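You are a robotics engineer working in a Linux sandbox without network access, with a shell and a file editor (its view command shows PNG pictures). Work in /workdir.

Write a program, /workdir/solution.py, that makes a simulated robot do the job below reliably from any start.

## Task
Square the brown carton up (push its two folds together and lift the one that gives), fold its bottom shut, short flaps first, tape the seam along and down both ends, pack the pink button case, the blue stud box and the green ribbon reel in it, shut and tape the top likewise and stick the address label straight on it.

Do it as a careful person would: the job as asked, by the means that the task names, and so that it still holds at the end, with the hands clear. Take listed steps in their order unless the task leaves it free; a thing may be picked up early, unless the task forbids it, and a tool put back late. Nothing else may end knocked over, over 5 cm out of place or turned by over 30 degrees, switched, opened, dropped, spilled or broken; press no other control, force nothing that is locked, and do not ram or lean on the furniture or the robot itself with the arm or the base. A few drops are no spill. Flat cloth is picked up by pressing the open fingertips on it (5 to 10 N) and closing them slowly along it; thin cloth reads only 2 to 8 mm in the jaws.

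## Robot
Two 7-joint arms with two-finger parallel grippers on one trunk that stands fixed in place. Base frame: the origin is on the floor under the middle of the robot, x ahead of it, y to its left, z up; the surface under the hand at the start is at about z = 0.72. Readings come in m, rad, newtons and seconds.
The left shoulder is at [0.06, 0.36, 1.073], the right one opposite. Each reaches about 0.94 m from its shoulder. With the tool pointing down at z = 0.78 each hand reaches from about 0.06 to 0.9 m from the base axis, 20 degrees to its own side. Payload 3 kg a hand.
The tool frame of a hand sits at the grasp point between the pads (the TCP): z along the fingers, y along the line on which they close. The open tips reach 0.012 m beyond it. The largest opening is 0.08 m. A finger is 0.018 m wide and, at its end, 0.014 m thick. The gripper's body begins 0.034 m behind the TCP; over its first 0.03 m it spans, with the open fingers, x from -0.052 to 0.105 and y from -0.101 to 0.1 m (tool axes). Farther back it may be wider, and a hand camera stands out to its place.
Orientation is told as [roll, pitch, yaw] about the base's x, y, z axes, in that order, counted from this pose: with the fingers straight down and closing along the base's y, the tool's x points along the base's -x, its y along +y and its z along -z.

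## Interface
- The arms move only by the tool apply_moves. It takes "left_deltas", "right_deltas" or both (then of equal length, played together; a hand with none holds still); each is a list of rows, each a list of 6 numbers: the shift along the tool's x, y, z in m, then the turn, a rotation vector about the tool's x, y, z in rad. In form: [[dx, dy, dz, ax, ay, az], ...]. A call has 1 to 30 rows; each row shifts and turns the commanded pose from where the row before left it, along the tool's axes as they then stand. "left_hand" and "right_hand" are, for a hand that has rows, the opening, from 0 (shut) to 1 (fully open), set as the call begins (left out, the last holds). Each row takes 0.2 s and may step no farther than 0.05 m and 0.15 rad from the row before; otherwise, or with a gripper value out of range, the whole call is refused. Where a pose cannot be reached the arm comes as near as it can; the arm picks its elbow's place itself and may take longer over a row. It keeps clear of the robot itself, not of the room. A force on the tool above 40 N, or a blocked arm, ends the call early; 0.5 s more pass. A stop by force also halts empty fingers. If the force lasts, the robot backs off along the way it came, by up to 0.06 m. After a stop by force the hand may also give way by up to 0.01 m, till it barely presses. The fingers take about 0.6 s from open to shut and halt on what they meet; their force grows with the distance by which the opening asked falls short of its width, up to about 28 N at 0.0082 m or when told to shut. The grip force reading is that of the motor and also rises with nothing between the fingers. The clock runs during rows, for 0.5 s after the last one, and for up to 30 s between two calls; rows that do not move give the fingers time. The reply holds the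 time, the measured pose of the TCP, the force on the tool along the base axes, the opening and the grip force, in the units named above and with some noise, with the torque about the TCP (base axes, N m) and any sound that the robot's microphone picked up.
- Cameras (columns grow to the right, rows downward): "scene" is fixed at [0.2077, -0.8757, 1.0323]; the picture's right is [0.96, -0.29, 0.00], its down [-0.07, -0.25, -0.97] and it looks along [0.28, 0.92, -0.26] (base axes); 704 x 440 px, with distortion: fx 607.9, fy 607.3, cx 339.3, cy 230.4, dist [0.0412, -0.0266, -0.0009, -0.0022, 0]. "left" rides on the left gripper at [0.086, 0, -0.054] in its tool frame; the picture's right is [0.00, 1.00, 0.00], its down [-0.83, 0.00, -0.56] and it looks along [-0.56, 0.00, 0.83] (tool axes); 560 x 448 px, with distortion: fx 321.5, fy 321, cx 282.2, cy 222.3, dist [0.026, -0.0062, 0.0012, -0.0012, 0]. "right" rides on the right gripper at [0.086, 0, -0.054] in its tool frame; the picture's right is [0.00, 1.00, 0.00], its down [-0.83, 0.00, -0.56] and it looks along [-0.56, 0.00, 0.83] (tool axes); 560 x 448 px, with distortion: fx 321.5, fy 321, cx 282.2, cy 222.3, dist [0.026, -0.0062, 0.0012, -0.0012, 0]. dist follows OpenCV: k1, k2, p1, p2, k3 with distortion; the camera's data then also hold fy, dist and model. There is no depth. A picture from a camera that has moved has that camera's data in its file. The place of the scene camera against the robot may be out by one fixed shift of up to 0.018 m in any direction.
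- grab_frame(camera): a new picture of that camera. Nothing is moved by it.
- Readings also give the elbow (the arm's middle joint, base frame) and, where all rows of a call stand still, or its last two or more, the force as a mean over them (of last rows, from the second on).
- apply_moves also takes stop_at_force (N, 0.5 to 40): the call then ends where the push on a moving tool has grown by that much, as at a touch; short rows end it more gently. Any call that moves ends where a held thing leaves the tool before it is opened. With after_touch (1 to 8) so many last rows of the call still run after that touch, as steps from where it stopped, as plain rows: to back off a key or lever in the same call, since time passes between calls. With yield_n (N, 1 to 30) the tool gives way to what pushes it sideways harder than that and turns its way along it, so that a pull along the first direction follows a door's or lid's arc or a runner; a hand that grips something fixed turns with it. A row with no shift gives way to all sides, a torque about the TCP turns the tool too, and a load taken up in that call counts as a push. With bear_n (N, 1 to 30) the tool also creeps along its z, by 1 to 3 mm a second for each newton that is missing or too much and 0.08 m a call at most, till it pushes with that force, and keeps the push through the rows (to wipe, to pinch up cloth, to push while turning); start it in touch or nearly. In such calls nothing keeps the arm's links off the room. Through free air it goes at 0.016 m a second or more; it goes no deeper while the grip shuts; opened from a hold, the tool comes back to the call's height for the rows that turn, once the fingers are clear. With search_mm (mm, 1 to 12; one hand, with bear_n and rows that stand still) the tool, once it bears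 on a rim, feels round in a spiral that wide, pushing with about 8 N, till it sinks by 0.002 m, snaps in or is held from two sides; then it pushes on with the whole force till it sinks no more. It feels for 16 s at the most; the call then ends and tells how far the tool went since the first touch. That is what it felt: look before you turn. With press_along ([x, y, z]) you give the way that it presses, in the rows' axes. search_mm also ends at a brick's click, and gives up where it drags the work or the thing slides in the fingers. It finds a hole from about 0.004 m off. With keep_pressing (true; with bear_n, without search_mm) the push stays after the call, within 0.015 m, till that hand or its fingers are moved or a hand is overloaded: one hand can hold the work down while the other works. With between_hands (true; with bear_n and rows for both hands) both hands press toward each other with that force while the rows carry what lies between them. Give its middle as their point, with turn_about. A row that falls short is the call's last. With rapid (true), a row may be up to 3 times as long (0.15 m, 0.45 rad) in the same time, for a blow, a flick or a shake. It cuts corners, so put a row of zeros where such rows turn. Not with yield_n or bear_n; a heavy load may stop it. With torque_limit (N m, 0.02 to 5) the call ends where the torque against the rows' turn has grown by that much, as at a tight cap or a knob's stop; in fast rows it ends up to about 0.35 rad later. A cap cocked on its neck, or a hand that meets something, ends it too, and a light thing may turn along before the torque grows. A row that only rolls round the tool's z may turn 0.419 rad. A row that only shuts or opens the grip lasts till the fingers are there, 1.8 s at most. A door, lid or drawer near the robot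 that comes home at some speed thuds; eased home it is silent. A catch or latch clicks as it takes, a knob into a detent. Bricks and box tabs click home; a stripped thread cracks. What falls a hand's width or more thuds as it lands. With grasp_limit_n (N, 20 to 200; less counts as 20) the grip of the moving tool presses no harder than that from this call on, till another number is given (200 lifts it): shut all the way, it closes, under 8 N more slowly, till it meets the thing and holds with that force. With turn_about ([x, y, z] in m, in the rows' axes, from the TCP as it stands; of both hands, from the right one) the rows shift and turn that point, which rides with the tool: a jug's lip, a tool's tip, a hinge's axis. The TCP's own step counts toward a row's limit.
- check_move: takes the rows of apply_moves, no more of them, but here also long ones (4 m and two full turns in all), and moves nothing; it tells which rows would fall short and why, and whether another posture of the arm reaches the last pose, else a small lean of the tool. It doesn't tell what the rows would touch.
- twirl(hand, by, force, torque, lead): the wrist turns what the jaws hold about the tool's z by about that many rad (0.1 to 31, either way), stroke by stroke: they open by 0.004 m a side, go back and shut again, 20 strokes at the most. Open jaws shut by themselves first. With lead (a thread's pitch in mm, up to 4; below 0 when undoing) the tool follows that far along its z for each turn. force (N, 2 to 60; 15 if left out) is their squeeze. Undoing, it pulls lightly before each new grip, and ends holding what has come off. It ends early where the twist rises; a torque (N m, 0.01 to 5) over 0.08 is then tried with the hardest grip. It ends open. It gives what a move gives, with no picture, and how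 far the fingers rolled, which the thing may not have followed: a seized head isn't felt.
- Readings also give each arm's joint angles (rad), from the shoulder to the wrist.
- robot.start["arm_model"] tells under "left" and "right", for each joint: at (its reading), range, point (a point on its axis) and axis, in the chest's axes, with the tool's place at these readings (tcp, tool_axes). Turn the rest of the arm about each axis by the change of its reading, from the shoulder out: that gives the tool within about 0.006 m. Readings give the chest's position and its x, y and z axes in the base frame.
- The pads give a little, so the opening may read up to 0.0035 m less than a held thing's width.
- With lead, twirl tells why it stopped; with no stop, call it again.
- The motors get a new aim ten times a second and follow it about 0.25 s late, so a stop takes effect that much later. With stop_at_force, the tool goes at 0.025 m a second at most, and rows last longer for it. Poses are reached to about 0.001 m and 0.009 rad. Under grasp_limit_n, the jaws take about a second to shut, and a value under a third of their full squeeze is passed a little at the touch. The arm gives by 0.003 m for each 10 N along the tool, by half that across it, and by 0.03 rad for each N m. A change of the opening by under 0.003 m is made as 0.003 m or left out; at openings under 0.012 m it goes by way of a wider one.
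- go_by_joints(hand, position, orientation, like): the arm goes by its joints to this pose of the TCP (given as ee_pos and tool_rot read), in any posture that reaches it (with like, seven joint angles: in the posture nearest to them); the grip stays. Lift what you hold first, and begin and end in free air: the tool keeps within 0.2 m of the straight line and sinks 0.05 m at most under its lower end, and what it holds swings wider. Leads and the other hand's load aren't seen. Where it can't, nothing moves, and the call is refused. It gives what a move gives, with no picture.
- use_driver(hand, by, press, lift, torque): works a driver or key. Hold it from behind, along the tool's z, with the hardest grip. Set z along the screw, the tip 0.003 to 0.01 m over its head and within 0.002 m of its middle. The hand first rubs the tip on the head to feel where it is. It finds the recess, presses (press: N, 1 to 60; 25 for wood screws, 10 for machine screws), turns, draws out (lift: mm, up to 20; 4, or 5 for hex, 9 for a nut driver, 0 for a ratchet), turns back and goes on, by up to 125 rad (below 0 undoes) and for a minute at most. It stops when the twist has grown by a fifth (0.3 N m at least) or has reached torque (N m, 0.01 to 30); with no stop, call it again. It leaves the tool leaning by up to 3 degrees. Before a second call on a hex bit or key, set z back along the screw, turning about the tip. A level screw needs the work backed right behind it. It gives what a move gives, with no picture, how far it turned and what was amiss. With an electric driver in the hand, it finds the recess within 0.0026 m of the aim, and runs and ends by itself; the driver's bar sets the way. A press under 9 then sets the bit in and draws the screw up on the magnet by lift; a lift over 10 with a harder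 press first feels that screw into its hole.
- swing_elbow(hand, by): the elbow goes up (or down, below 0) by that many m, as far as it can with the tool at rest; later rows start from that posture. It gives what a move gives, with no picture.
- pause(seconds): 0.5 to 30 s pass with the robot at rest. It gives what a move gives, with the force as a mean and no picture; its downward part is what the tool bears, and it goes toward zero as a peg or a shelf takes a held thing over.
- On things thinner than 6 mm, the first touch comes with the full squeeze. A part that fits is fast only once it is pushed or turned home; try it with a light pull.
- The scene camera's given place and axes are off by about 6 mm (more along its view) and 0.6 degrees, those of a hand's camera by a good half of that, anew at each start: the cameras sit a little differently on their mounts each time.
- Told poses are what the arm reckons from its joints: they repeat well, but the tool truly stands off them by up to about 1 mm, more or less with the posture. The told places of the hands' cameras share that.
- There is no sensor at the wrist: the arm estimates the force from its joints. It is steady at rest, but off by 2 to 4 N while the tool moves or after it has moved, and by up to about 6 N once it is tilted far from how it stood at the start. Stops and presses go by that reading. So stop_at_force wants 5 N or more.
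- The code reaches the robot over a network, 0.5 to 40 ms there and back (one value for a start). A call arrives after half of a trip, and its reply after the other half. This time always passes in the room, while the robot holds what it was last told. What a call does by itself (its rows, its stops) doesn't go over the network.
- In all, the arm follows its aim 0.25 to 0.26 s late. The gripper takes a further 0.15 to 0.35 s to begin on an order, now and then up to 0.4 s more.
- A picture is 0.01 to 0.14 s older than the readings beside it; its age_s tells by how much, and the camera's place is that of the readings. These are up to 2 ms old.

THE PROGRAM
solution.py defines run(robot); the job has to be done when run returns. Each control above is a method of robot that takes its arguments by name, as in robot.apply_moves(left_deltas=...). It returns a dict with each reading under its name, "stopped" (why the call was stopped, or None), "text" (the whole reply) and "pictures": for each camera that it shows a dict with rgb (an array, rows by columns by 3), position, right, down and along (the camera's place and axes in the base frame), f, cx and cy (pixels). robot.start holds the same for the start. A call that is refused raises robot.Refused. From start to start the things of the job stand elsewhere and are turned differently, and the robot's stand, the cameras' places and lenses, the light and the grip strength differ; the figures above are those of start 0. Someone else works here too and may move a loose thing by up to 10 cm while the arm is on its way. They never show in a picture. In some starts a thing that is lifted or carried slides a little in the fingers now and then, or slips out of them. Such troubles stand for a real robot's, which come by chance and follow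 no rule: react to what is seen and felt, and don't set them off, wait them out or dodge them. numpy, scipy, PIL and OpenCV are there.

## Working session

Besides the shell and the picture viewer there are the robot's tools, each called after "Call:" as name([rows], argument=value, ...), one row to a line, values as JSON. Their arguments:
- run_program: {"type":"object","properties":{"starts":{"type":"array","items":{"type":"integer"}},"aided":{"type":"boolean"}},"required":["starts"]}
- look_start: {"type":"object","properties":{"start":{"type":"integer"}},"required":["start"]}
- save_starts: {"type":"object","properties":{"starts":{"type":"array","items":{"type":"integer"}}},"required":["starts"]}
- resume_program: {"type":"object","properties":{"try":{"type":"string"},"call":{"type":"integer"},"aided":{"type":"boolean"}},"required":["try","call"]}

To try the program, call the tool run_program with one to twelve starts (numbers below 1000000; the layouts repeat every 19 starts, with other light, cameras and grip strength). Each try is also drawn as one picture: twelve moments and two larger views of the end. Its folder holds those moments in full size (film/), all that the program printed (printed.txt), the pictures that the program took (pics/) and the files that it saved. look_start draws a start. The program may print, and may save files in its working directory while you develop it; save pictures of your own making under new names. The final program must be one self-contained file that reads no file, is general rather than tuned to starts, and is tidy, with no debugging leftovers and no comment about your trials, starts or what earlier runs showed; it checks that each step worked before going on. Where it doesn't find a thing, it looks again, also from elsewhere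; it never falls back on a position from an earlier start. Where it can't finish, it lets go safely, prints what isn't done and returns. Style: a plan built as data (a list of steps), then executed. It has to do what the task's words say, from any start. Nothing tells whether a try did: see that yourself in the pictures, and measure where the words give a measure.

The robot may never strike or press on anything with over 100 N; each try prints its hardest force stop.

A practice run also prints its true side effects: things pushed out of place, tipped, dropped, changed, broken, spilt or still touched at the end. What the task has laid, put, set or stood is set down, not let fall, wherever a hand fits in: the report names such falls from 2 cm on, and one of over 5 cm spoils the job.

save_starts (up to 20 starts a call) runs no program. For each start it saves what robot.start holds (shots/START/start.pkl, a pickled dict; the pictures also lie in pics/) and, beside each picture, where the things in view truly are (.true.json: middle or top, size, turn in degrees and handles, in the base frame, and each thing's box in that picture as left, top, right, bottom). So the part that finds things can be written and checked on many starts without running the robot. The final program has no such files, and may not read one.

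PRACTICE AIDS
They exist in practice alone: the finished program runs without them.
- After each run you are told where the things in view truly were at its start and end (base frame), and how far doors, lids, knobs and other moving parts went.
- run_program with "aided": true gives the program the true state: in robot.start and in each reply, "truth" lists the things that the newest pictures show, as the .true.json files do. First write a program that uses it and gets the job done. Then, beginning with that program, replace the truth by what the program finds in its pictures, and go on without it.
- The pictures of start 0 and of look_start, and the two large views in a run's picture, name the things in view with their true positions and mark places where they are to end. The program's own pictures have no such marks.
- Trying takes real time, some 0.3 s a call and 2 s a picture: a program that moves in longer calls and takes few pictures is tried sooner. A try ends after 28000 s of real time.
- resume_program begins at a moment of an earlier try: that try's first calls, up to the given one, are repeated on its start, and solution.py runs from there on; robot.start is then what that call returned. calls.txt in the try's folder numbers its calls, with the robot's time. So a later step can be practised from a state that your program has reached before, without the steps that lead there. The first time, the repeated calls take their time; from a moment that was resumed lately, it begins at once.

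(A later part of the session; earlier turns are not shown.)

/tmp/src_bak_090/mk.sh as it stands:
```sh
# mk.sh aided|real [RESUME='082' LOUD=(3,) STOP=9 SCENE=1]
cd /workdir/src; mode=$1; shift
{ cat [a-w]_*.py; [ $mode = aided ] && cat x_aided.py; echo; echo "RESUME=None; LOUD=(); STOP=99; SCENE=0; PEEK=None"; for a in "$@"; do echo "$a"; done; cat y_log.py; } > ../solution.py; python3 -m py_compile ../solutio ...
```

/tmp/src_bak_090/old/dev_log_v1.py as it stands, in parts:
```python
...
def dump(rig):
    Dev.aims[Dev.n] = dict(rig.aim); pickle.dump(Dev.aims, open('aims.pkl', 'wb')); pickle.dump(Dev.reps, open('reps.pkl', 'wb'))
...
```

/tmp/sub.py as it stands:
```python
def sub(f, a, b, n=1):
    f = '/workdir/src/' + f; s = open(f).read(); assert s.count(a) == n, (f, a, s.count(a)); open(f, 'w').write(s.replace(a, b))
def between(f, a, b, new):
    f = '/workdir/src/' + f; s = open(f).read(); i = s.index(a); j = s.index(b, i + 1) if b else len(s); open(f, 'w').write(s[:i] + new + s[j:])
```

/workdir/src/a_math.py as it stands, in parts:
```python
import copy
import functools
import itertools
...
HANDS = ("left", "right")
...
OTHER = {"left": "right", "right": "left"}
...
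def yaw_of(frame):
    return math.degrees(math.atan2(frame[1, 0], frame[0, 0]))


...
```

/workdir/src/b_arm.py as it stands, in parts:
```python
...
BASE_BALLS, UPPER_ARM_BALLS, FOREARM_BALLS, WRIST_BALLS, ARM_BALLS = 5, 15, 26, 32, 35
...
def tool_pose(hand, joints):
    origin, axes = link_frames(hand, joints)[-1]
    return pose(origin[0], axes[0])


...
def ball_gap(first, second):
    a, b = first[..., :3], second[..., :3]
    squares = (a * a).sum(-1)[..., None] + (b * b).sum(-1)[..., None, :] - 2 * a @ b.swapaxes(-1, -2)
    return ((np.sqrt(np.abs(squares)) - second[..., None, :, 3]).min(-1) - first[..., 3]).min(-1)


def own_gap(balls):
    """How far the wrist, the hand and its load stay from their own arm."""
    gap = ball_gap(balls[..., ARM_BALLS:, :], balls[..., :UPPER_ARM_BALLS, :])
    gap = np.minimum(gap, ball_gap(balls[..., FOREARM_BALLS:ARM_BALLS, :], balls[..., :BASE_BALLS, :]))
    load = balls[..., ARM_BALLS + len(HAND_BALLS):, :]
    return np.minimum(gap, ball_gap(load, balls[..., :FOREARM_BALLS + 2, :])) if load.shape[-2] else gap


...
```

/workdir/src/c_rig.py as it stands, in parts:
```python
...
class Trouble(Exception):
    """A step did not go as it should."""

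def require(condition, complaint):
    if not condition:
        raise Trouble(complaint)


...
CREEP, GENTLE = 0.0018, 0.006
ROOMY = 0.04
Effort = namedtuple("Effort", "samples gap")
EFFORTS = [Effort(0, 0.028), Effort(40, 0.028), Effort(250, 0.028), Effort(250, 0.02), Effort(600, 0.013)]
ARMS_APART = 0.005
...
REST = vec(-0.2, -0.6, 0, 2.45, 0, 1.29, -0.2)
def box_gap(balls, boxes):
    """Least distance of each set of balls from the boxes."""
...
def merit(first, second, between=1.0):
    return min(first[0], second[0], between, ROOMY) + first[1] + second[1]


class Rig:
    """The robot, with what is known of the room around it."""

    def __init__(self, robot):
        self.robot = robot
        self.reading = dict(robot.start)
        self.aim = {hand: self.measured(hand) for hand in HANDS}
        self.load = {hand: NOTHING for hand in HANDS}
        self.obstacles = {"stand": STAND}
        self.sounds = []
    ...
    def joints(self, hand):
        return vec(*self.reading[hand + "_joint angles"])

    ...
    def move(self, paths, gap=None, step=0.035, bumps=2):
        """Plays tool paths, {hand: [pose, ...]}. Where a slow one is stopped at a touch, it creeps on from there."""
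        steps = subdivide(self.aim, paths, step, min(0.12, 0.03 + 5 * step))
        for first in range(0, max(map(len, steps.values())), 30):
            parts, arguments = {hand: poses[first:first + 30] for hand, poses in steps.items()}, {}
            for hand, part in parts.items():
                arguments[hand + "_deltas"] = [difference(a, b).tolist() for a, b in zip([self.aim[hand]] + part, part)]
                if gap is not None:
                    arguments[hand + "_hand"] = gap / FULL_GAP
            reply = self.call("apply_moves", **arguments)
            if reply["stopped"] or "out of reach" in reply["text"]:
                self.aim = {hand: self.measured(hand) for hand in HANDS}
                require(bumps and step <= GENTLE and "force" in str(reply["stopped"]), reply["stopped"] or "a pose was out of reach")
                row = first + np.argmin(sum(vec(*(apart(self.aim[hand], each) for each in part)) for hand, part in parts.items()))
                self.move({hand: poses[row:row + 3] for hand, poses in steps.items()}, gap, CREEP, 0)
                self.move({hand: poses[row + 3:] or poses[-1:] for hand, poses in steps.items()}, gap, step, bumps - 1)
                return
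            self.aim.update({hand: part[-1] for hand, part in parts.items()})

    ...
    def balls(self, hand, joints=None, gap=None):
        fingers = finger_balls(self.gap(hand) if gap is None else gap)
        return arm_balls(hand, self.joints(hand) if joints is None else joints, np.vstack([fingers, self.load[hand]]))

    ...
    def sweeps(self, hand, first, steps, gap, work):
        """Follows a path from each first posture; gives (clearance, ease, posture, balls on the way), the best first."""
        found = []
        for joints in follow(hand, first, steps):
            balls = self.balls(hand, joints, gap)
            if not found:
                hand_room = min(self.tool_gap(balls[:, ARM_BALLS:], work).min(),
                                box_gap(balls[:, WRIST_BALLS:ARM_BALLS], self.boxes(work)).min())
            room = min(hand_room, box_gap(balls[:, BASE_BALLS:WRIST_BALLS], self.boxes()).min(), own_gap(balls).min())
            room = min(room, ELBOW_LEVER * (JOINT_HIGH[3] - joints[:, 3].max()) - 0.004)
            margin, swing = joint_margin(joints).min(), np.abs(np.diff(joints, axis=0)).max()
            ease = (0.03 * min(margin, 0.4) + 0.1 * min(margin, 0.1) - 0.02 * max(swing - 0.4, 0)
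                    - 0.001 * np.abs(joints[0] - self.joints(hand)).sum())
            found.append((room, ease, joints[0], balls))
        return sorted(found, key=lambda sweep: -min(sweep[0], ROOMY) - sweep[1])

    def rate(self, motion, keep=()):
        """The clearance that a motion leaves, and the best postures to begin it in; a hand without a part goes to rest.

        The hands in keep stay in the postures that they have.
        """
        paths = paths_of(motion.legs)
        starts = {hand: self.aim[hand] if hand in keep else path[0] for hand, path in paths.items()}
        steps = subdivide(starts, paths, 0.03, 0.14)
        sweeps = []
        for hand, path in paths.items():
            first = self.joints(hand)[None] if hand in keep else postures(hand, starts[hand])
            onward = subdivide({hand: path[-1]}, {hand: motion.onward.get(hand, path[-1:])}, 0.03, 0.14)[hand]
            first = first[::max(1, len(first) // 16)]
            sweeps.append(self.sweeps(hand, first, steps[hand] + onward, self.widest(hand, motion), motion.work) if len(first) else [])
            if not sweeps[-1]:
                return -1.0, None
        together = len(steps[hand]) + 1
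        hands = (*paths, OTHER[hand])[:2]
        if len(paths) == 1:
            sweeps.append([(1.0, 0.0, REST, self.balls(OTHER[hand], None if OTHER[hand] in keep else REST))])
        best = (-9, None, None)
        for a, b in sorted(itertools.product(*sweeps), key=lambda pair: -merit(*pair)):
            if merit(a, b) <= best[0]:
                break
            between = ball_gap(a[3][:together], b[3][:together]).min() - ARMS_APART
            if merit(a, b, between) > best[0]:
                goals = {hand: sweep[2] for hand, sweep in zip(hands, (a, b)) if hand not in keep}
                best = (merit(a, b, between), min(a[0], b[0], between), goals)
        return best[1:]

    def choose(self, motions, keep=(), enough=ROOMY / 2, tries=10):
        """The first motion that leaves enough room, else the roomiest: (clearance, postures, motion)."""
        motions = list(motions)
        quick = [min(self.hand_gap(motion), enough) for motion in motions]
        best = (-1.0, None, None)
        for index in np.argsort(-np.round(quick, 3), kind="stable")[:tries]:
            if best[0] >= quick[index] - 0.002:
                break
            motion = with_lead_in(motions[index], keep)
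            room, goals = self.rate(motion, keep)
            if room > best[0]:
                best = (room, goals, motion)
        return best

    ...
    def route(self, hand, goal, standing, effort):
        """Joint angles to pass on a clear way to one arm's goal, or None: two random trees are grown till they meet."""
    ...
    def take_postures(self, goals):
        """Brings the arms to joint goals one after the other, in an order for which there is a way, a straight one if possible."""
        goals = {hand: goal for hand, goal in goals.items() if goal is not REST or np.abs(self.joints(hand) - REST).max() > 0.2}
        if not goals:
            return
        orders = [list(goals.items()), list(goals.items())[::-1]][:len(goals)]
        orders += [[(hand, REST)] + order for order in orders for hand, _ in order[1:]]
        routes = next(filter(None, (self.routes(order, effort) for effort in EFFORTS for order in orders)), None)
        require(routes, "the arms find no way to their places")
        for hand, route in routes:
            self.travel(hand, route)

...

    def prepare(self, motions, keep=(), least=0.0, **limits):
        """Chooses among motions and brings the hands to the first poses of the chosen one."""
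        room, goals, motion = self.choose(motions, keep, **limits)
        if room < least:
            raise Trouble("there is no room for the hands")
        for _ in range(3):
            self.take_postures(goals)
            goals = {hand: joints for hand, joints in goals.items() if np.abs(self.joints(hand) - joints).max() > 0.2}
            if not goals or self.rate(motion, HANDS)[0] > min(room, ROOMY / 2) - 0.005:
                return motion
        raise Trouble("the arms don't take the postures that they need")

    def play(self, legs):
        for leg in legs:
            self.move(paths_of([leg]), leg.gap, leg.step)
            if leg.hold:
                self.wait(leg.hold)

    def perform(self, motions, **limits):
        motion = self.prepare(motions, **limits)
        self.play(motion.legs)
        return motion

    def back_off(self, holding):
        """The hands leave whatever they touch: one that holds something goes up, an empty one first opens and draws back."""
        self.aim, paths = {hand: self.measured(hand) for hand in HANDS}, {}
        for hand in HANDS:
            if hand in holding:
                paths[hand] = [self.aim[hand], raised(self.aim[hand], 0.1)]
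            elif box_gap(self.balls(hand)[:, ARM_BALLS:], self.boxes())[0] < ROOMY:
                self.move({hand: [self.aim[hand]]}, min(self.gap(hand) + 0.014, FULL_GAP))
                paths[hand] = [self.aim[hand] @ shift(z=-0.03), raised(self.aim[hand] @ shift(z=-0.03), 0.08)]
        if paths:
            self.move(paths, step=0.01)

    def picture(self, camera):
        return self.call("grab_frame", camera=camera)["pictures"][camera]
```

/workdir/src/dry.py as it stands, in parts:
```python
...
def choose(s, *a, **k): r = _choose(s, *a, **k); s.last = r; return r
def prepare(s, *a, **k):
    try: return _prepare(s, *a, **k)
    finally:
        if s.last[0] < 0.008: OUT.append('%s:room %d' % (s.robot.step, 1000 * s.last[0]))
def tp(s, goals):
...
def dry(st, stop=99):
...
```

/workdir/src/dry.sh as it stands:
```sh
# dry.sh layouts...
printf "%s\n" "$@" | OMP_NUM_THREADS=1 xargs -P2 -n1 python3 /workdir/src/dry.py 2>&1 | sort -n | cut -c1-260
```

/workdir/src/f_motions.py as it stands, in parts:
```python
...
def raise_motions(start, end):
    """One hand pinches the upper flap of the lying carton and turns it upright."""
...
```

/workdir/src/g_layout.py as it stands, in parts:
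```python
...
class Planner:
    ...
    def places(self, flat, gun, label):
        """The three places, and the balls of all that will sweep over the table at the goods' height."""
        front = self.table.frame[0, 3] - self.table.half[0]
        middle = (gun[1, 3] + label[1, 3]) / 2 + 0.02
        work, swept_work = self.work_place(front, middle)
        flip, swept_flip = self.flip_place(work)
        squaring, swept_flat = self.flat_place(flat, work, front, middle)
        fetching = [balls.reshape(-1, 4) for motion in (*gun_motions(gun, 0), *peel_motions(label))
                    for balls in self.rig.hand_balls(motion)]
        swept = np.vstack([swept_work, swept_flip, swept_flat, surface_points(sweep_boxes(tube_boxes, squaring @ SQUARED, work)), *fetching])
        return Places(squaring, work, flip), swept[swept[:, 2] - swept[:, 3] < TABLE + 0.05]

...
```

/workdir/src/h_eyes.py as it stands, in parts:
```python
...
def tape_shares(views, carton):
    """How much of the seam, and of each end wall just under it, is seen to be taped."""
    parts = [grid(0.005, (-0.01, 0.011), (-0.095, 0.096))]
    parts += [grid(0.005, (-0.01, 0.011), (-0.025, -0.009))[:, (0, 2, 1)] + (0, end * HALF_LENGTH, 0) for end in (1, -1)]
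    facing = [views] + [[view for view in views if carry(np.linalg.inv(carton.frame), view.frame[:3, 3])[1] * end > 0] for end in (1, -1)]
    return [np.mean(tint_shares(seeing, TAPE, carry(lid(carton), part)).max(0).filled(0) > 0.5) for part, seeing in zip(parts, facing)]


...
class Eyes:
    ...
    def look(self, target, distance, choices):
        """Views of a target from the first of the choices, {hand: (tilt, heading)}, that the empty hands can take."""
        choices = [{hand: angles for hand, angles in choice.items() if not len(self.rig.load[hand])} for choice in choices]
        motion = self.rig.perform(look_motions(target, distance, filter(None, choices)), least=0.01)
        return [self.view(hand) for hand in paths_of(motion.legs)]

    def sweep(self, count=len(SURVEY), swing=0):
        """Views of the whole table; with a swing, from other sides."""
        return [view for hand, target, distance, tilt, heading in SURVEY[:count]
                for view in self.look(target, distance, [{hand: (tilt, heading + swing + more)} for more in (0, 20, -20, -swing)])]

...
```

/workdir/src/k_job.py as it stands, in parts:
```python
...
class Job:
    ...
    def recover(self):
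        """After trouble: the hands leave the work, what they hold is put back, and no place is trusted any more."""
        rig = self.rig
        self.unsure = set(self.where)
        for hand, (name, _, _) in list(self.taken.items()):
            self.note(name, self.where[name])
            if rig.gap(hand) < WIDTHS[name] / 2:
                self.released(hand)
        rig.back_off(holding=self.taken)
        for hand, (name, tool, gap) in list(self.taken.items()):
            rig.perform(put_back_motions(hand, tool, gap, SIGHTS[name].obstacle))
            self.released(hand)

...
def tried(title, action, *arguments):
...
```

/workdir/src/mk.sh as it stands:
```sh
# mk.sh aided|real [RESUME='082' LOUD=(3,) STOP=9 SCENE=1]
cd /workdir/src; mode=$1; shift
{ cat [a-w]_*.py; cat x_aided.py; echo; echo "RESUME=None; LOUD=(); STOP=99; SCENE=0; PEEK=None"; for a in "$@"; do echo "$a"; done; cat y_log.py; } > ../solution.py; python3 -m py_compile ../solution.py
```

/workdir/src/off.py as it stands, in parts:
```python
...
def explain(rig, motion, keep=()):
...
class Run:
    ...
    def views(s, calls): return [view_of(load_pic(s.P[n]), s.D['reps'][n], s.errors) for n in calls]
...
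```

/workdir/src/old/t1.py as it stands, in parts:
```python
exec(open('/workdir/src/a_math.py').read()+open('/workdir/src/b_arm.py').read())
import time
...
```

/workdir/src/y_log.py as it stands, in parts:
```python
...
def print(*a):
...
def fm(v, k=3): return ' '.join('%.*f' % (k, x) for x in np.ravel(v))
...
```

```bash
cd /workdir; cat > /tmp/ed.py <<'E'
exec(open('/tmp/sub.py').read())
sub('dry.py',"OUT.append('%s:room %d' % (s.robot.step, 1000 * s.last[0]))","OUT.append('%s:room %d%s' % (s.robot.step, 1000 * s.last[0], ' (%s %s)' % (sys._getframe(1).f_code.co_name, explain(s, s.last[2], k.get('keep', ()))) if s.last[0] < 0 else ''))")
sub('g_layout.py','middle = (gun[1, 3] + label[1, 3]) / 2 + 0.02','middle = max((gun[1, 3] + label[1, 3]) / 2 + 0.02, -0.2)')
E
python3 /tmp/ed.py; time PLAN=1 bash src/dry.sh 5 10 15 18 3 12 13 0
```

```text
0 109s arms 30@8 | 0.400 -0.207 -15 7s; 17:room 4; 21:route 13s; 21:route 5s
3 59s arms 34@19 | 0.400 -0.200 -15 4s; 21:route 10s; 21:route 5s
5 67s arms 28@8 | 0.388 -0.200 -10 12s; 21:route 15s
10 84s arms 25@8 | 0.408 -0.175 -9 36s; 8:route 6s; 21:route 16s
12 121s arms 28@8 | 0.482 -0.200 -32 25s; 13:route 69s; 13 FAIL the arms find no way to their places
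13 116s arms 28@8 | 0.482 -0.200 -32 30s; 13:route 68s; 13 FAIL the arms find no way to their places
15 123s arms 10@16 | 0.400 -0.250 -21 59s; 16:room 4; 21:route 14s
18 69s arms 30@8 | 0.400 -0.225 -15 7s; 21:route 12s; 21:route 7s
real	7m7.363s
user	12m21.597s
sys	0m10.460s
```

```bash
cd /workdir; cat > /tmp/r8.py <<'E'
import sys; sys.argv=sys.argv[:1]
exec(open('/workdir/src/dry.py').read())
job=dry(12,13); rig=job.rig
room,goals,m=rig.choose(raise_motions(job.where['lying carton'],job.places.work)); print(room,explain(rig,m),[fm(p[:2,3])+' %.0f'%yaw_of(p) for p in job.places])
for h in HANDS: print('  ',h,'now',fm(rig.joints(h),2),'goal',fm(goals[h],2), 'tool',fm(tool_pose(h,goals[h])[:3,3]), 'now',fm(rig.aim[h][:3,3]))
B={h:rig.balls(h,goals[h]) for h in HANDS}; N={h:rig.balls(h) for h in HANDS}
print('   goal-goal',ball_gap(B['left'],B['right'][0]),'l goal-r now',ball_gap(B['left'],N['right'][0]),'r goal-l now',ball_gap(B['right'],N['left'][0]))
for h in HANDS:
  for S in (B,N): print('   ',h,'clear',{n:int(1000*g) for n,b in rig.obstacles.items() if (g:=box_gap(S[h][:,BASE_BALLS:],b)[0])<0.06},own_gap(S[h]))
st={h:rig.joints(h) for h in HANDS}
for h in HANDS:
  for g in (REST,goals[h]):
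    t=time.time(); r=rig.route(h,g,st|{OTHER[h]:REST},EFFORTS[-1]); print(h,r and len(r),time.time()-t)
pickle.dump((rig.reading,goals),open('/tmp/c12.pkl','wb'))
E
python3 /tmp/r8.py
```

```text
12 30s arms 28@8 | 0.482 -0.200 -32 0s
0.04124998740851879 41 l:table b35 @23%; 71 l:stand b30 @14% [l m0.04 s1.0] ['0.470 -0.115 3', '0.482 -0.200 -32', '0.522 -0.200 0']
   left now -0.04 0.32 0.98 1.87 -0.29 1.09 -0.00 goal -2.53 -0.63 -2.58 2.23 -2.61 1.42 1.12 tool 0.402 -0.188 0.895 now 0.462 -0.097 1.053
   right now -0.38 -0.47 0.49 2.55 0.27 1.02 -1.12 goal -0.20 -0.60 0.00 2.45 0.00 1.29 -0.20 tool 0.422 -0.433 1.147 now 0.462 -0.303 1.053
   goal-goal [0.1941] l goal-r now [0.1231] r goal-l now [0.1629]
    left clear {'carton': 23} [0.1401]
    left clear {} [0.1432]
    right clear {} [0.1391]
    right clear {} [0.1293]
left 1 0.006239652633666992
left None 9.958976984024048
right 1 0.006921052932739258
right 1 0.00676727294921875
```

```bash
cd /workdir; cat src/h_eyes.py
```

```text
# ---------------------------------------------------------------- finding the things

Look = namedtuple("Look", "shape tint height step swing least angles", defaults=((),))
BUTTONS = [box for x in (-0.0245, 0, 0.0245) for y in (-0.012, 0.012) for box in drum(shift(x, y), 0.0115, 0.012, 4)]
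HANDLE = Box(shift(-0.2295, 0.0335), vec(0.0635, 0.009, 0.0155))
SHEET = Box(np.eye(4), vec(0.0575, 0.0385, 0.0003))
LOOKS = {
    "leaflet": Look(lambda _: leaflet_boxes(np.eye(4), 0.001), None, 0, 0.016, 25, 0.2),
    "label": Look(lambda _: [SHEET, block(shift(0.027, 0, -FEEDER_HEIGHT), 0.057, 0.059, 0.0735)], None, FEEDER_HEIGHT, 0.008, 180, 0.2),
    "stuck label": Look(lambda _: [SHEET], WOOD, 0, 0.006, 24, 0.2),
    "tape gun": Look(lambda _: [HANDLE] + drum(shift(-0.1055, 0.061, 0.0255), 0.0365, 0.0005), RED, GUN_HALF_HEIGHT, 0.006, 180, 0.18),
    "held gun": Look(lambda _: moved(turn(X, -90), [HANDLE]), RED, 0, 0.004, 24, 0.2),
    "flat carton": Look(lambda _: panels(2.3), None, 0, 0.011, 90, 0.15),
    "pink button case": Look(lambda _: BUTTONS, PINK, 0.015, 0.005, 90, 0.07),
    "blue stud box": Look(lambda _: [Box(np.eye(4), GOODS["blue stud box"])], BLUE, 0.016, 0.005, 90, 0.15),
    REEL: Look(lambda _: drum(shift(z=0.0138), 0.0262, 0.0005) + drum(np.eye(4), 0.024, 0.013), GREEN, 0.014, 0.005, 0, 0.2),
    "squared carton": Look(lambda angles: tube_panels(*angles), None, 0, 0.008, 20, 0.12, (88,)),
    "lying carton": Look(lambda angles: moved(shift(0.0346), tube_panels(*angles, top=(90,) * 4)), None, 0, 0.008, 20, 0.12, (90,)),
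    "carton": Look(None, None, 0, 0.008, 20, 0.12)}
SIGNS = {"leaflet": (lambda tones: 1 - WOOD(tones), 5, 0.4), "label": (by_dark_grey, 5, 0.6), "tape gun": (RED, 8, 0.1),
         "flat carton": (WOOD, 25, 0.9), **{name: (LOOKS[name].tint, 5, 0.3) for name in GOODS}}


def grid(step, xs, ys, z=0.0):
    return vec(*itertools.product(np.arange(*xs, step), np.arange(*ys, step), [z]))


def tint_shares(views, tint, points, blur=1):
    """A tint at the points in each view, masked where the view doesn't show the point."""
    pixels = [view.project(points)[0] for view in views]
    return np.ma.array([sample(blurred(tint(view.tones), blur), each) for view, each in zip(views, pixels)],
                       mask=[sample(view.clear, each) < 0.5 for view, each in zip(views, pixels)])


def disc(step, radius):
    shifts = grid(step, *[(-radius, radius + step / 2)] * 2)
    return shifts[np.linalg.norm(shifts, axis=1) < 1.05 * radius]


def best_fits(wire, views, frames, angles, step):
    """Fits from each of the frames, the best first. Near the best ones it searches finely, as a like edge may have misled them."""
    fits = sorted((wire.refine(views, frame, angles, (0.8 * step, 0.002, 0.0007)) for frame in frames), key=lambda fit: -fit.score)
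    fits += [wire.refine(views, frame, fit.angles, (0.0015, 0.0007)) for fit in fits[:2]
             for frame in wire.search(views, fit.frame, fit.angles, disc(0.3 * step, 1.5 * step), 8, 0.3 * step, 3)]
    return sorted(fits, key=lambda fit: -fit.score)


def table_corner(views):
    cells = grid(0.005, (0.1, 0.7), (-0.7, 0.7), TABLE).reshape(120, -1, 3)
    wood = np.ma.median(tint_shares(views, WOOD, cells), 0).filled(0) > 0.5
    patches = cv2.connectedComponents(cv2.morphologyEx(np.uint8(wood), cv2.MORPH_OPEN, np.ones((3, 3))))[1]
    wood = patches == np.bincount(patches[wood]).argmax()
    front = np.percentile(np.where(wood, cells[..., 0], 9).min(0)[wood.any(0)], 45)
    return shift(front, np.percentile(np.where(wood, cells[..., 1], -9).max(1)[wood.any(1)], 60), TABLE)


def discover(name, views, table):
    """Seeks a thing wherever on the table there is a sign of it; None if it isn't made out."""
    look, (tint, blur, least) = LOOKS[name], SIGNS[name]
    wire = Wireframe(look.shape, vec(), look.tint)
    middle = wire.placed(np.eye(4), vec())[1].mean(0)
    spots = carry(table, grid(look.step, (0.01, 0.58), (-1.1, 0), look.height + middle[2]))
    spots = spots[tint_shares(views, tint, spots, blur).mean(0).filled(0) > least]
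    if not len(spots):
        return None
    centre = np.median(spots, 0)
    frames = wire.search(views, shift(*centre - middle), vec(), spots - centre, look.swing, look.step, 12)
    fit = best_fits(wire, views, frames, vec(), look.step)[0]
    return fit.frame if fit.support > look.least else None


def wire_of(name, state):
    """The wireframe of a thing, with its frame and angles in a state."""
    if isinstance(state, Standing):
        angles = vec(*flap_angles(state).values(), 89)
        return Wireframe(functools.partial(standing_panels, state.rim), angles, None), state.frame, angles
    angles = vec(*LOOKS[name].angles)
    return Wireframe(LOOKS[name].shape, angles, LOOKS[name].tint), state, angles


def find_fit(name, views, guess, radius=0.128):
    look, (wire, frame, angles) = LOOKS[name], wire_of(name, guess)
    frames = wire.search(views, frame, angles, disc(look.step, radius), min(look.swing, 90 if name in GOODS else 24), look.step, 6)
    fits = best_fits(wire, views, [frame, *frames], angles, look.step)
    if isinstance(guess, Standing) and np.min(guess.long) < 75:
        for fit in fits[:2]:
            for flap in range(4):
                fit = wire.swing(views, fit, flap, range(-72, 108, 7))
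            fits.append(wire.refine(views, fit.frame, fit.angles, (0.004, 0.002, 0.0007)))
    return max(fits, key=lambda fit: fit.score)


def recognise(name, views, guess, **limits):
    """(score, state) of a thing that lies near where it is guessed to; the state is None if it isn't made out."""
    fit = find_fit(name, views, guess, **limits)
    if fit.support < LOOKS[name].least or len(fit.angles) and abs(fit.angles[-1] - 90) > 20:
        return -1.0, None
    if not isinstance(guess, Standing):
        return fit.score, fit.frame
    long, short = fit.angles[:2], fit.angles[2:4]
    return fit.score, Standing(fit.frame, guess.rim, guess.short if long.min() > 35 else short, long)


def clutter_boxes(views, table, known, level, height):
    """Boxes of a height round what else reaches up to a level: where no view sees through to the bare wood."""
    cells = carry(table, grid(0.005, (0.03, 0.378), (-1.2, -0.03))).reshape(70, -1, 3)
    shares = tint_shares(views, BARE_WOOD, cells + (0, 0, level))
    unknown = box_gap(np.pad(cells + (0, 0, 0.02), ((0, 0), (0, 0), (0, 1)))[:, :, None], known) > 0.03
    solid = np.uint8((shares.max(0).filled(1) < 0.3) & (shares.count(0) > 2) & unknown)
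    count, patches = cv2.connectedComponents(cv2.morphologyEx(solid, cv2.MORPH_OPEN, np.ones((4, 4))))
    outlines = [cv2.minAreaRect(np.float32(cells[patches == index][:, :2])) for index in range(1, count)]
    return [block(place(*middle, TABLE, yaw), *np.maximum(vec(*size) / 2, 0.019), height) for middle, size, yaw in outlines]


def is_gone(name, views, frame, screens):
    """Whether the views that have a free sight of a place show that one of the goods has left it."""
    points = carry(frame, grid(0.25, (-0.75, 0.8), (-0.75, 0.8), 1) * GOODS[name])
    shares = tint_shares(views, LOOKS[name].tint, points, 2)
    shares[np.array([ray_hits(view.frame[:3, 3], points, screens) for view in views])] = np.ma.masked
    return shares.count() > 30 and shares.mean() < 0.15


def place_inside(name, views, carton):
    """How far along the open carton one of the goods lies in it; None if it isn't seen there."""
    cells = grid(0.004, (-0.06, 0.061), (-0.096, 0.097), 0.065 if name == REEL else 0.037)
    found = tint_shares(views, LOOKS[name].tint, carry(carton.frame, cells)).max(0).filled(0) > 0.5
    return cells[found, 1].mean() if found.sum() > 10 else None


def tape_shares(views, carton):
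    """How much of the seam, and of each end wall just under it, is seen to be taped."""
    parts = [grid(0.005, (-0.01, 0.011), (-0.095, 0.096))]
    parts += [grid(0.005, (-0.01, 0.011), (-0.025, -0.009))[:, (0, 2, 1)] + (0, end * HALF_LENGTH, 0) for end in (1, -1)]
    facing = [views] + [[view for view in views if carry(np.linalg.inv(carton.frame), view.frame[:3, 3])[1] * end > 0] for end in (1, -1)]
    return [np.mean(tint_shares(seeing, TAPE, carry(lid(carton), part)).max(0).filled(0) > 0.5) for part, seeing in zip(parts, facing)]


SURVEY = [("left", (0.47, 0.08, TABLE), 0.46, 12, 0), ("left", (0.52, 0, TABLE), 0.42, 25, -85), ("left", (0.72, -0.15, 0.8), 0.45, 50, -35),
          ("right", (0.47, -0.42, TABLE), 0.46, 12, 0), ("right", (0.52, -0.2, TABLE), 0.42, 25, 85), ("right", (0.72, -0.25, 0.8), 0.45, 50, 15),
          ("right", (0.6, -0.68, TABLE), 0.46, 30, -85), ("right", (0.62, -0.66, TABLE), 0.46, 10, 0), ("right", (0.62, -0.7, TABLE), 0.48, 35, 10)]
UNSEEN = [Box(shift(0.7, 0, 0.6), vec(0.5, 1.2, 0.25)), Box(shift(0.94, -0.5, 0.8), vec(0.2, 0.7, 0.2)), *wall_boxes(shift(0.22, 0, TABLE))]


class Eyes:
    """The hands' cameras."""

    def __init__(self, rig):
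        self.rig = rig
        self.errors = dict.fromkeys(HANDS, np.eye(4))
        self.table = None

    def view(self, hand):
        rig = self.rig
        picture, fingers = rig.picture(hand), finger_cover(rig.gap(hand))
        fingers[:, :3] = carry(rig.measured(hand), fingers[:, :3])
        other = arm_balls(OTHER[hand], rig.joints(OTHER[hand]), finger_balls(rig.gap(OTHER[hand])))[0, FOREARM_BALLS:]
        view = View(picture, hand, np.vstack([fingers, other]))
        view.frame = view.frame @ self.errors[hand]
        return view

    def look(self, target, distance, choices):
        """Views of a target from the first of the choices, {hand: (tilt, heading)}, that the empty hands can take."""
        choices = [{hand: angles for hand, angles in choice.items() if not len(self.rig.load[hand])} for choice in choices]
        motion = self.rig.perform(look_motions(target, distance, filter(None, choices)), least=0.01)
        return [self.view(hand) for hand in paths_of(motion.legs)]

    def sweep(self, count=len(SURVEY), swing=0):
        """Views of the whole table; with a swing, from other sides."""
        return [view for hand, target, distance, tilt, heading in SURVEY[:count]
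                for view in self.look(target, distance, [{hand: (tilt, heading + swing + more)} for more in (0, 20, -20, -swing)])]

    def survey(self, swing):
        """Learns how the cameras sit and what stands in the way; gives the places of the things of the job."""
        obstacles = self.rig.obstacles
        obstacles["table"], self.errors = UNSEEN, dict.fromkeys(HANDS, np.eye(4))
        views = self.sweep(swing=swing)
        self.errors = mount_errors(views)
        for view in views:
            view.frame = view.frame @ self.errors[view.hand]
        self.table = table_corner(views[:6])
        found = {name: discover(name, views[:6], self.table) for name in SIGNS}
        missing = [name for name, frame in found.items() if frame is None]
        require(not missing, "not to be seen: " + ", ".join(missing))
        obstacles.update(table=table_boxes(self.table), wall=wall_boxes(self.table), leaflet=leaflet_boxes(found.pop("leaflet")))
        known = obstacles["leaflet"] + [box for name, frame in found.items() for box in SIGHTS[name].boxes(frame)]
        obstacles["clutter"] = clutter_boxes(views, self.table, known, 0.055, 0.11) + clutter_boxes(views, self.table, known, 0.006, 0.012)
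        return found
```

```bash
cd /workdir; cat > /tmp/ed.py <<'E'
exec(open('/tmp/sub.py').read())
sub('c_rig.py','''def require(condition, complaint):
    if not condition:
        raise Trouble(complaint)
''','''class OutOfReach(Trouble):
    """An arm did not get to where it should, though it struck nothing."""


def require(condition, complaint, kind=Trouble):
    if not condition:
        raise kind(complaint)
''')
sub('c_rig.py','''                require(bumps and step <= GENTLE and "force" in str(reply["stopped"]), reply["stopped"] or "a pose was out of reach")
''','''                require(reply["stopped"], "a pose was out of reach", OutOfReach)
                require(bumps and step <= GENTLE and "force" in reply["stopped"], reply["stopped"])
''')
sub('c_rig.py','''            ease = (0.03''','''            room = min(room, AWKWARD) if margin < 0.06 or swing > 0.7 else room
            ease = (0.03''')
sub('c_rig.py','ROOMY = 0.04\n','ROOMY, AWKWARD = 0.04, 0.0155\n')
sub('c_rig.py','def rate(self, motion, keep=()):','def rate(self, motion, keep=(), shunned=()):')
sub('c_rig.py','The hands in keep stay in the postures that they have.','The hands in keep stay in the postures that they have; postures like the shunned ones are not chosen.')
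sub('c_rig.py','''            between = ball_gap(a[3][:together], b[3][:together]).min() - ARMS_APART
            if merit(a, b, between) > best[0]:
                goals = {hand: sweep[2] for hand, sweep in zip(hands, (a, b)) if hand not in keep}
''','''            between = ball_gap(a[3][:together], b[3][:together]).min() - ARMS_APART
            goals = {hand: sweep[2] for hand, sweep in zip(hands, (a, b)) if hand not in keep}
            if merit(a, b, between) > best[0] and not any(alike(goals, each) for each in shunned):
''')
sub('c_rig.py','''class Rig:
''','''def alike(first, second):
    return all(np.abs(first[hand] - second[hand]).max() < 0.3 for hand in first)


class Rig:
''')
sub('c_rig.py','def choose(self, motions, keep=(), enough=ROOMY / 2, tries=10):','def choose(self, motions, keep=(), shunned=(), enough=ROOMY / 2):')
sub('c_rig.py','kind="stable")[:tries]','kind="stable")[:10]')
sub('c_rig.py','room, goals = self.rate(motion, keep)','room, goals = self.rate(motion, keep, shunned)')
sub('c_rig.py','require(routes, "the arms find no way to their places")','require(routes, "the arms find no way to their places", OutOfReach)')
between('c_rig.py','    def prepare(self','    def play(self','''    def prepare(self, motions, keep=(), least=0.0):
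        """Chooses among motions and brings the hands to the first poses of the chosen one; if they don't get there, chooses anew."""
        motions, shunned = list(motions), []
        for _ in range(4):
            room, goals, motion = self.choose(motions, keep, shunned)
            require(room >= least, "there is no room for the hands")
            shunned.append(goals)
            with contextlib.suppress(OutOfReach):
                for _ in range(3):
                    self.take_postures(goals)
                    goals = {hand: joints for hand, joints in goals.items() if np.abs(self.joints(hand) - joints).max() > 0.2}
                    if not goals or self.rate(motion, HANDS)[0] > min(room, ROOMY / 2) - 0.005:
                        return motion
        raise Trouble("the arms don't get into the postures that they need")

''')
sub('c_rig.py','''    def perform(self, motions, **limits):
        motion = self.prepare(motions, **limits)''','''    def perform(self, motions, least=0.0):
        motion = self.prepare(motions, least=least)''')
sub('c_rig.py','''        if paths:
            self.move(paths, step=0.01)
''','''        if paths:
            with contextlib.suppress(OutOfReach):
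                self.move(paths, step=0.01)
''')
sub('k_job.py','''        rig.back_off(holding=self.taken)
''','''        rig.back_off(holding=self.taken)
        if self.taken and "carton" in self.where:
            tried("find the carton again", self.locate, "carton")
''')
sub('a_math.py','import copy\n','import contextlib\nimport copy\n')
sub('h_eyes.py','(-0.025, -0.009))','(-0.035, -0.009))')
E
python3 /tmp/ed.py; head -20 src/a_math.py; grep -n "tries=\|perform(.*keep\|perform(.*enough\|prepare(.*enough" src/*.py; grep -H "   tape " runs/09[2-9]*/log.txt runs/100*/log.txt | cut -c6-90
cat > /tmp/r9.py <<'E'
exec(open('/workdir/src/off.py').read())
import re
for f in sorted(glob.glob('/workdir/runs/09[24]_*/log.txt')):
    run=f.split('/')[-2]
    for m in re.finditer(r'   tape (\d+) (.*)',open(f).read()):
        n=int(m[1]); R=Run(run); look=[l for l in R.D['looks'] if l[1]=='carton' and max(l[2])<n][-1]; c=look[3]._replace(frame=look[5].frame)
        print(run,n,m[2],'->',fm(tape_shares(R.views([n-1,n]),c),2),'%.3f'%c.rim)
E
python3 /tmp/r9.py
```

```text
import contextlib
import copy
import functools
import itertools
import math
from collections import namedtuple

import cv2
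import numpy as np
from scipy.optimize import least_squares
from scipy.spatial.transform import Rotation

# ---------------------------------------------------------------- poses (4 x 4, metres and degrees)

X, Y, Z = np.eye(3)
HANDS = ("left", "right")
SIDE = {"left": 1, "right": -1}
OTHER = {"left": "right", "right": "left"}


092_start25/log.txt:   tape 264 1.00 1.00 1.00
092_start25/log.txt:   tape 573 1.00 1.00 1.00
094_start19/log.txt:   tape 252 1.00 0.00 0.00
094_start19/log.txt:   tape 349 1.00 0.00 0.00
094_start19/log.txt:   tape 448 1.00 0.00 0.00
094_start19/log.txt:   tape 547 1.00 0.00 0.75
094_start21/log.txt:   tape 335 1.00 0.00 0.00
094_start21/log.txt:   tape 457 1.00 1.00 0.00
094_start21/log.txt:   tape 558 1.00 1.00 0.00
094_start21/log.txt:   tape 654 1.00 1.00 0.00
094_start39/log.txt:   tape 283 1.00 1.00 1.00
094_start39/log.txt:   tape 578 1.00 1.00 1.00
094_start41/log.txt:   tape 247 1.00 0.00 0.00
094_start41/log.txt:   tape 340 1.00 0.00 0.00
094_start41/log.txt:   tape 439 1.00 0.00 0.00
094_start41/log.txt:   tape 539 1.00 0.00 0.00
094_start45/log.txt:   tape 253 1.00 1.00 0.00
094_start45/log.txt:   tape 418 1.00 1.00 0.00
094_start45/log.txt:   tape 525 1.00 1.00 0.00
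094_start45/log.txt:   tape 628 1.00 1.00 0.00
095_start19/log.txt:   tape 306 1.00 1.00 0.00
096_start19/log.txt:   tape 258 1.00 0.75 1.00
098_start41/log.txt:   tape 266 1.00 0.00 0.00
100_start41/log.txt:   tape 262 1.00 1.00 1.00
092_start25 264 1.00 1.00 1.00 -> 1.00 1.00 1.00 0.167
092_start25 573 1.00 1.00 1.00 -> 1.00 1.00 1.00 0.099
094_start19 252 1.00 0.00 0.00 -> 1.00 0.00 0.00 0.167
094_start19 349 1.00 0.00 0.00 -> 1.00 0.00 0.00 0.167
094_start19 448 1.00 0.00 0.00 -> 1.00 0.00 0.00 0.167
094_start19 547 1.00 0.00 0.75 -> 1.00 0.00 0.50 0.167
094_start21 335 1.00 0.00 0.00 -> 1.00 0.00 0.00 0.167
094_start21 457 1.00 1.00 0.00 -> 1.00 1.00 0.00 0.167
094_start21 558 1.00 1.00 0.00 -> 1.00 1.00 0.00 0.167
094_start21 654 1.00 1.00 0.00 -> 1.00 1.00 0.00 0.167
094_start39 283 1.00 1.00 1.00 -> 1.00 1.00 1.00 0.167
094_start39 578 1.00 1.00 1.00 -> 1.00 1.00 1.00 0.099
094_start41 247 1.00 0.00 0.00 -> 1.00 0.00 0.00 0.167
094_start41 340 1.00 0.00 0.00 -> 1.00 0.00 0.00 0.167
094_start41 439 1.00 0.00 0.00 -> 1.00 0.00 0.00 0.167
094_start41 539 1.00 0.00 0.00 -> 1.00 0.00 0.00 0.167
094_start45 253 1.00 1.00 0.00 -> 1.00 1.00 0.00 0.167
094_start45 418 1.00 1.00 0.00 -> 1.00 1.00 0.00 0.167
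094_start45 525 1.00 1.00 0.00 -> 1.00 1.00 0.00 0.167
094_start45 628 1.00 1.00 0.00 -> 1.00 1.00 0.00 0.167
```

```bash
cd /workdir; time bash src/dry.sh 12 10; bash src/mk.sh real; free -m | head -2
```

```text
10 60s arms 11@8 | 0.408 -0.175 -9 0s; 8:route 23s; 8:room 6; 8:route 7s; 21:route 6s
12 42s arms 28@8 | 0.482 -0.200 -32 0s
               total        used        free      shared  buff/cache   available
Mem:            3984         357        3522          13         336        3626
real	1m1.399s
user	1m42.648s
sys	0m0.176s
```

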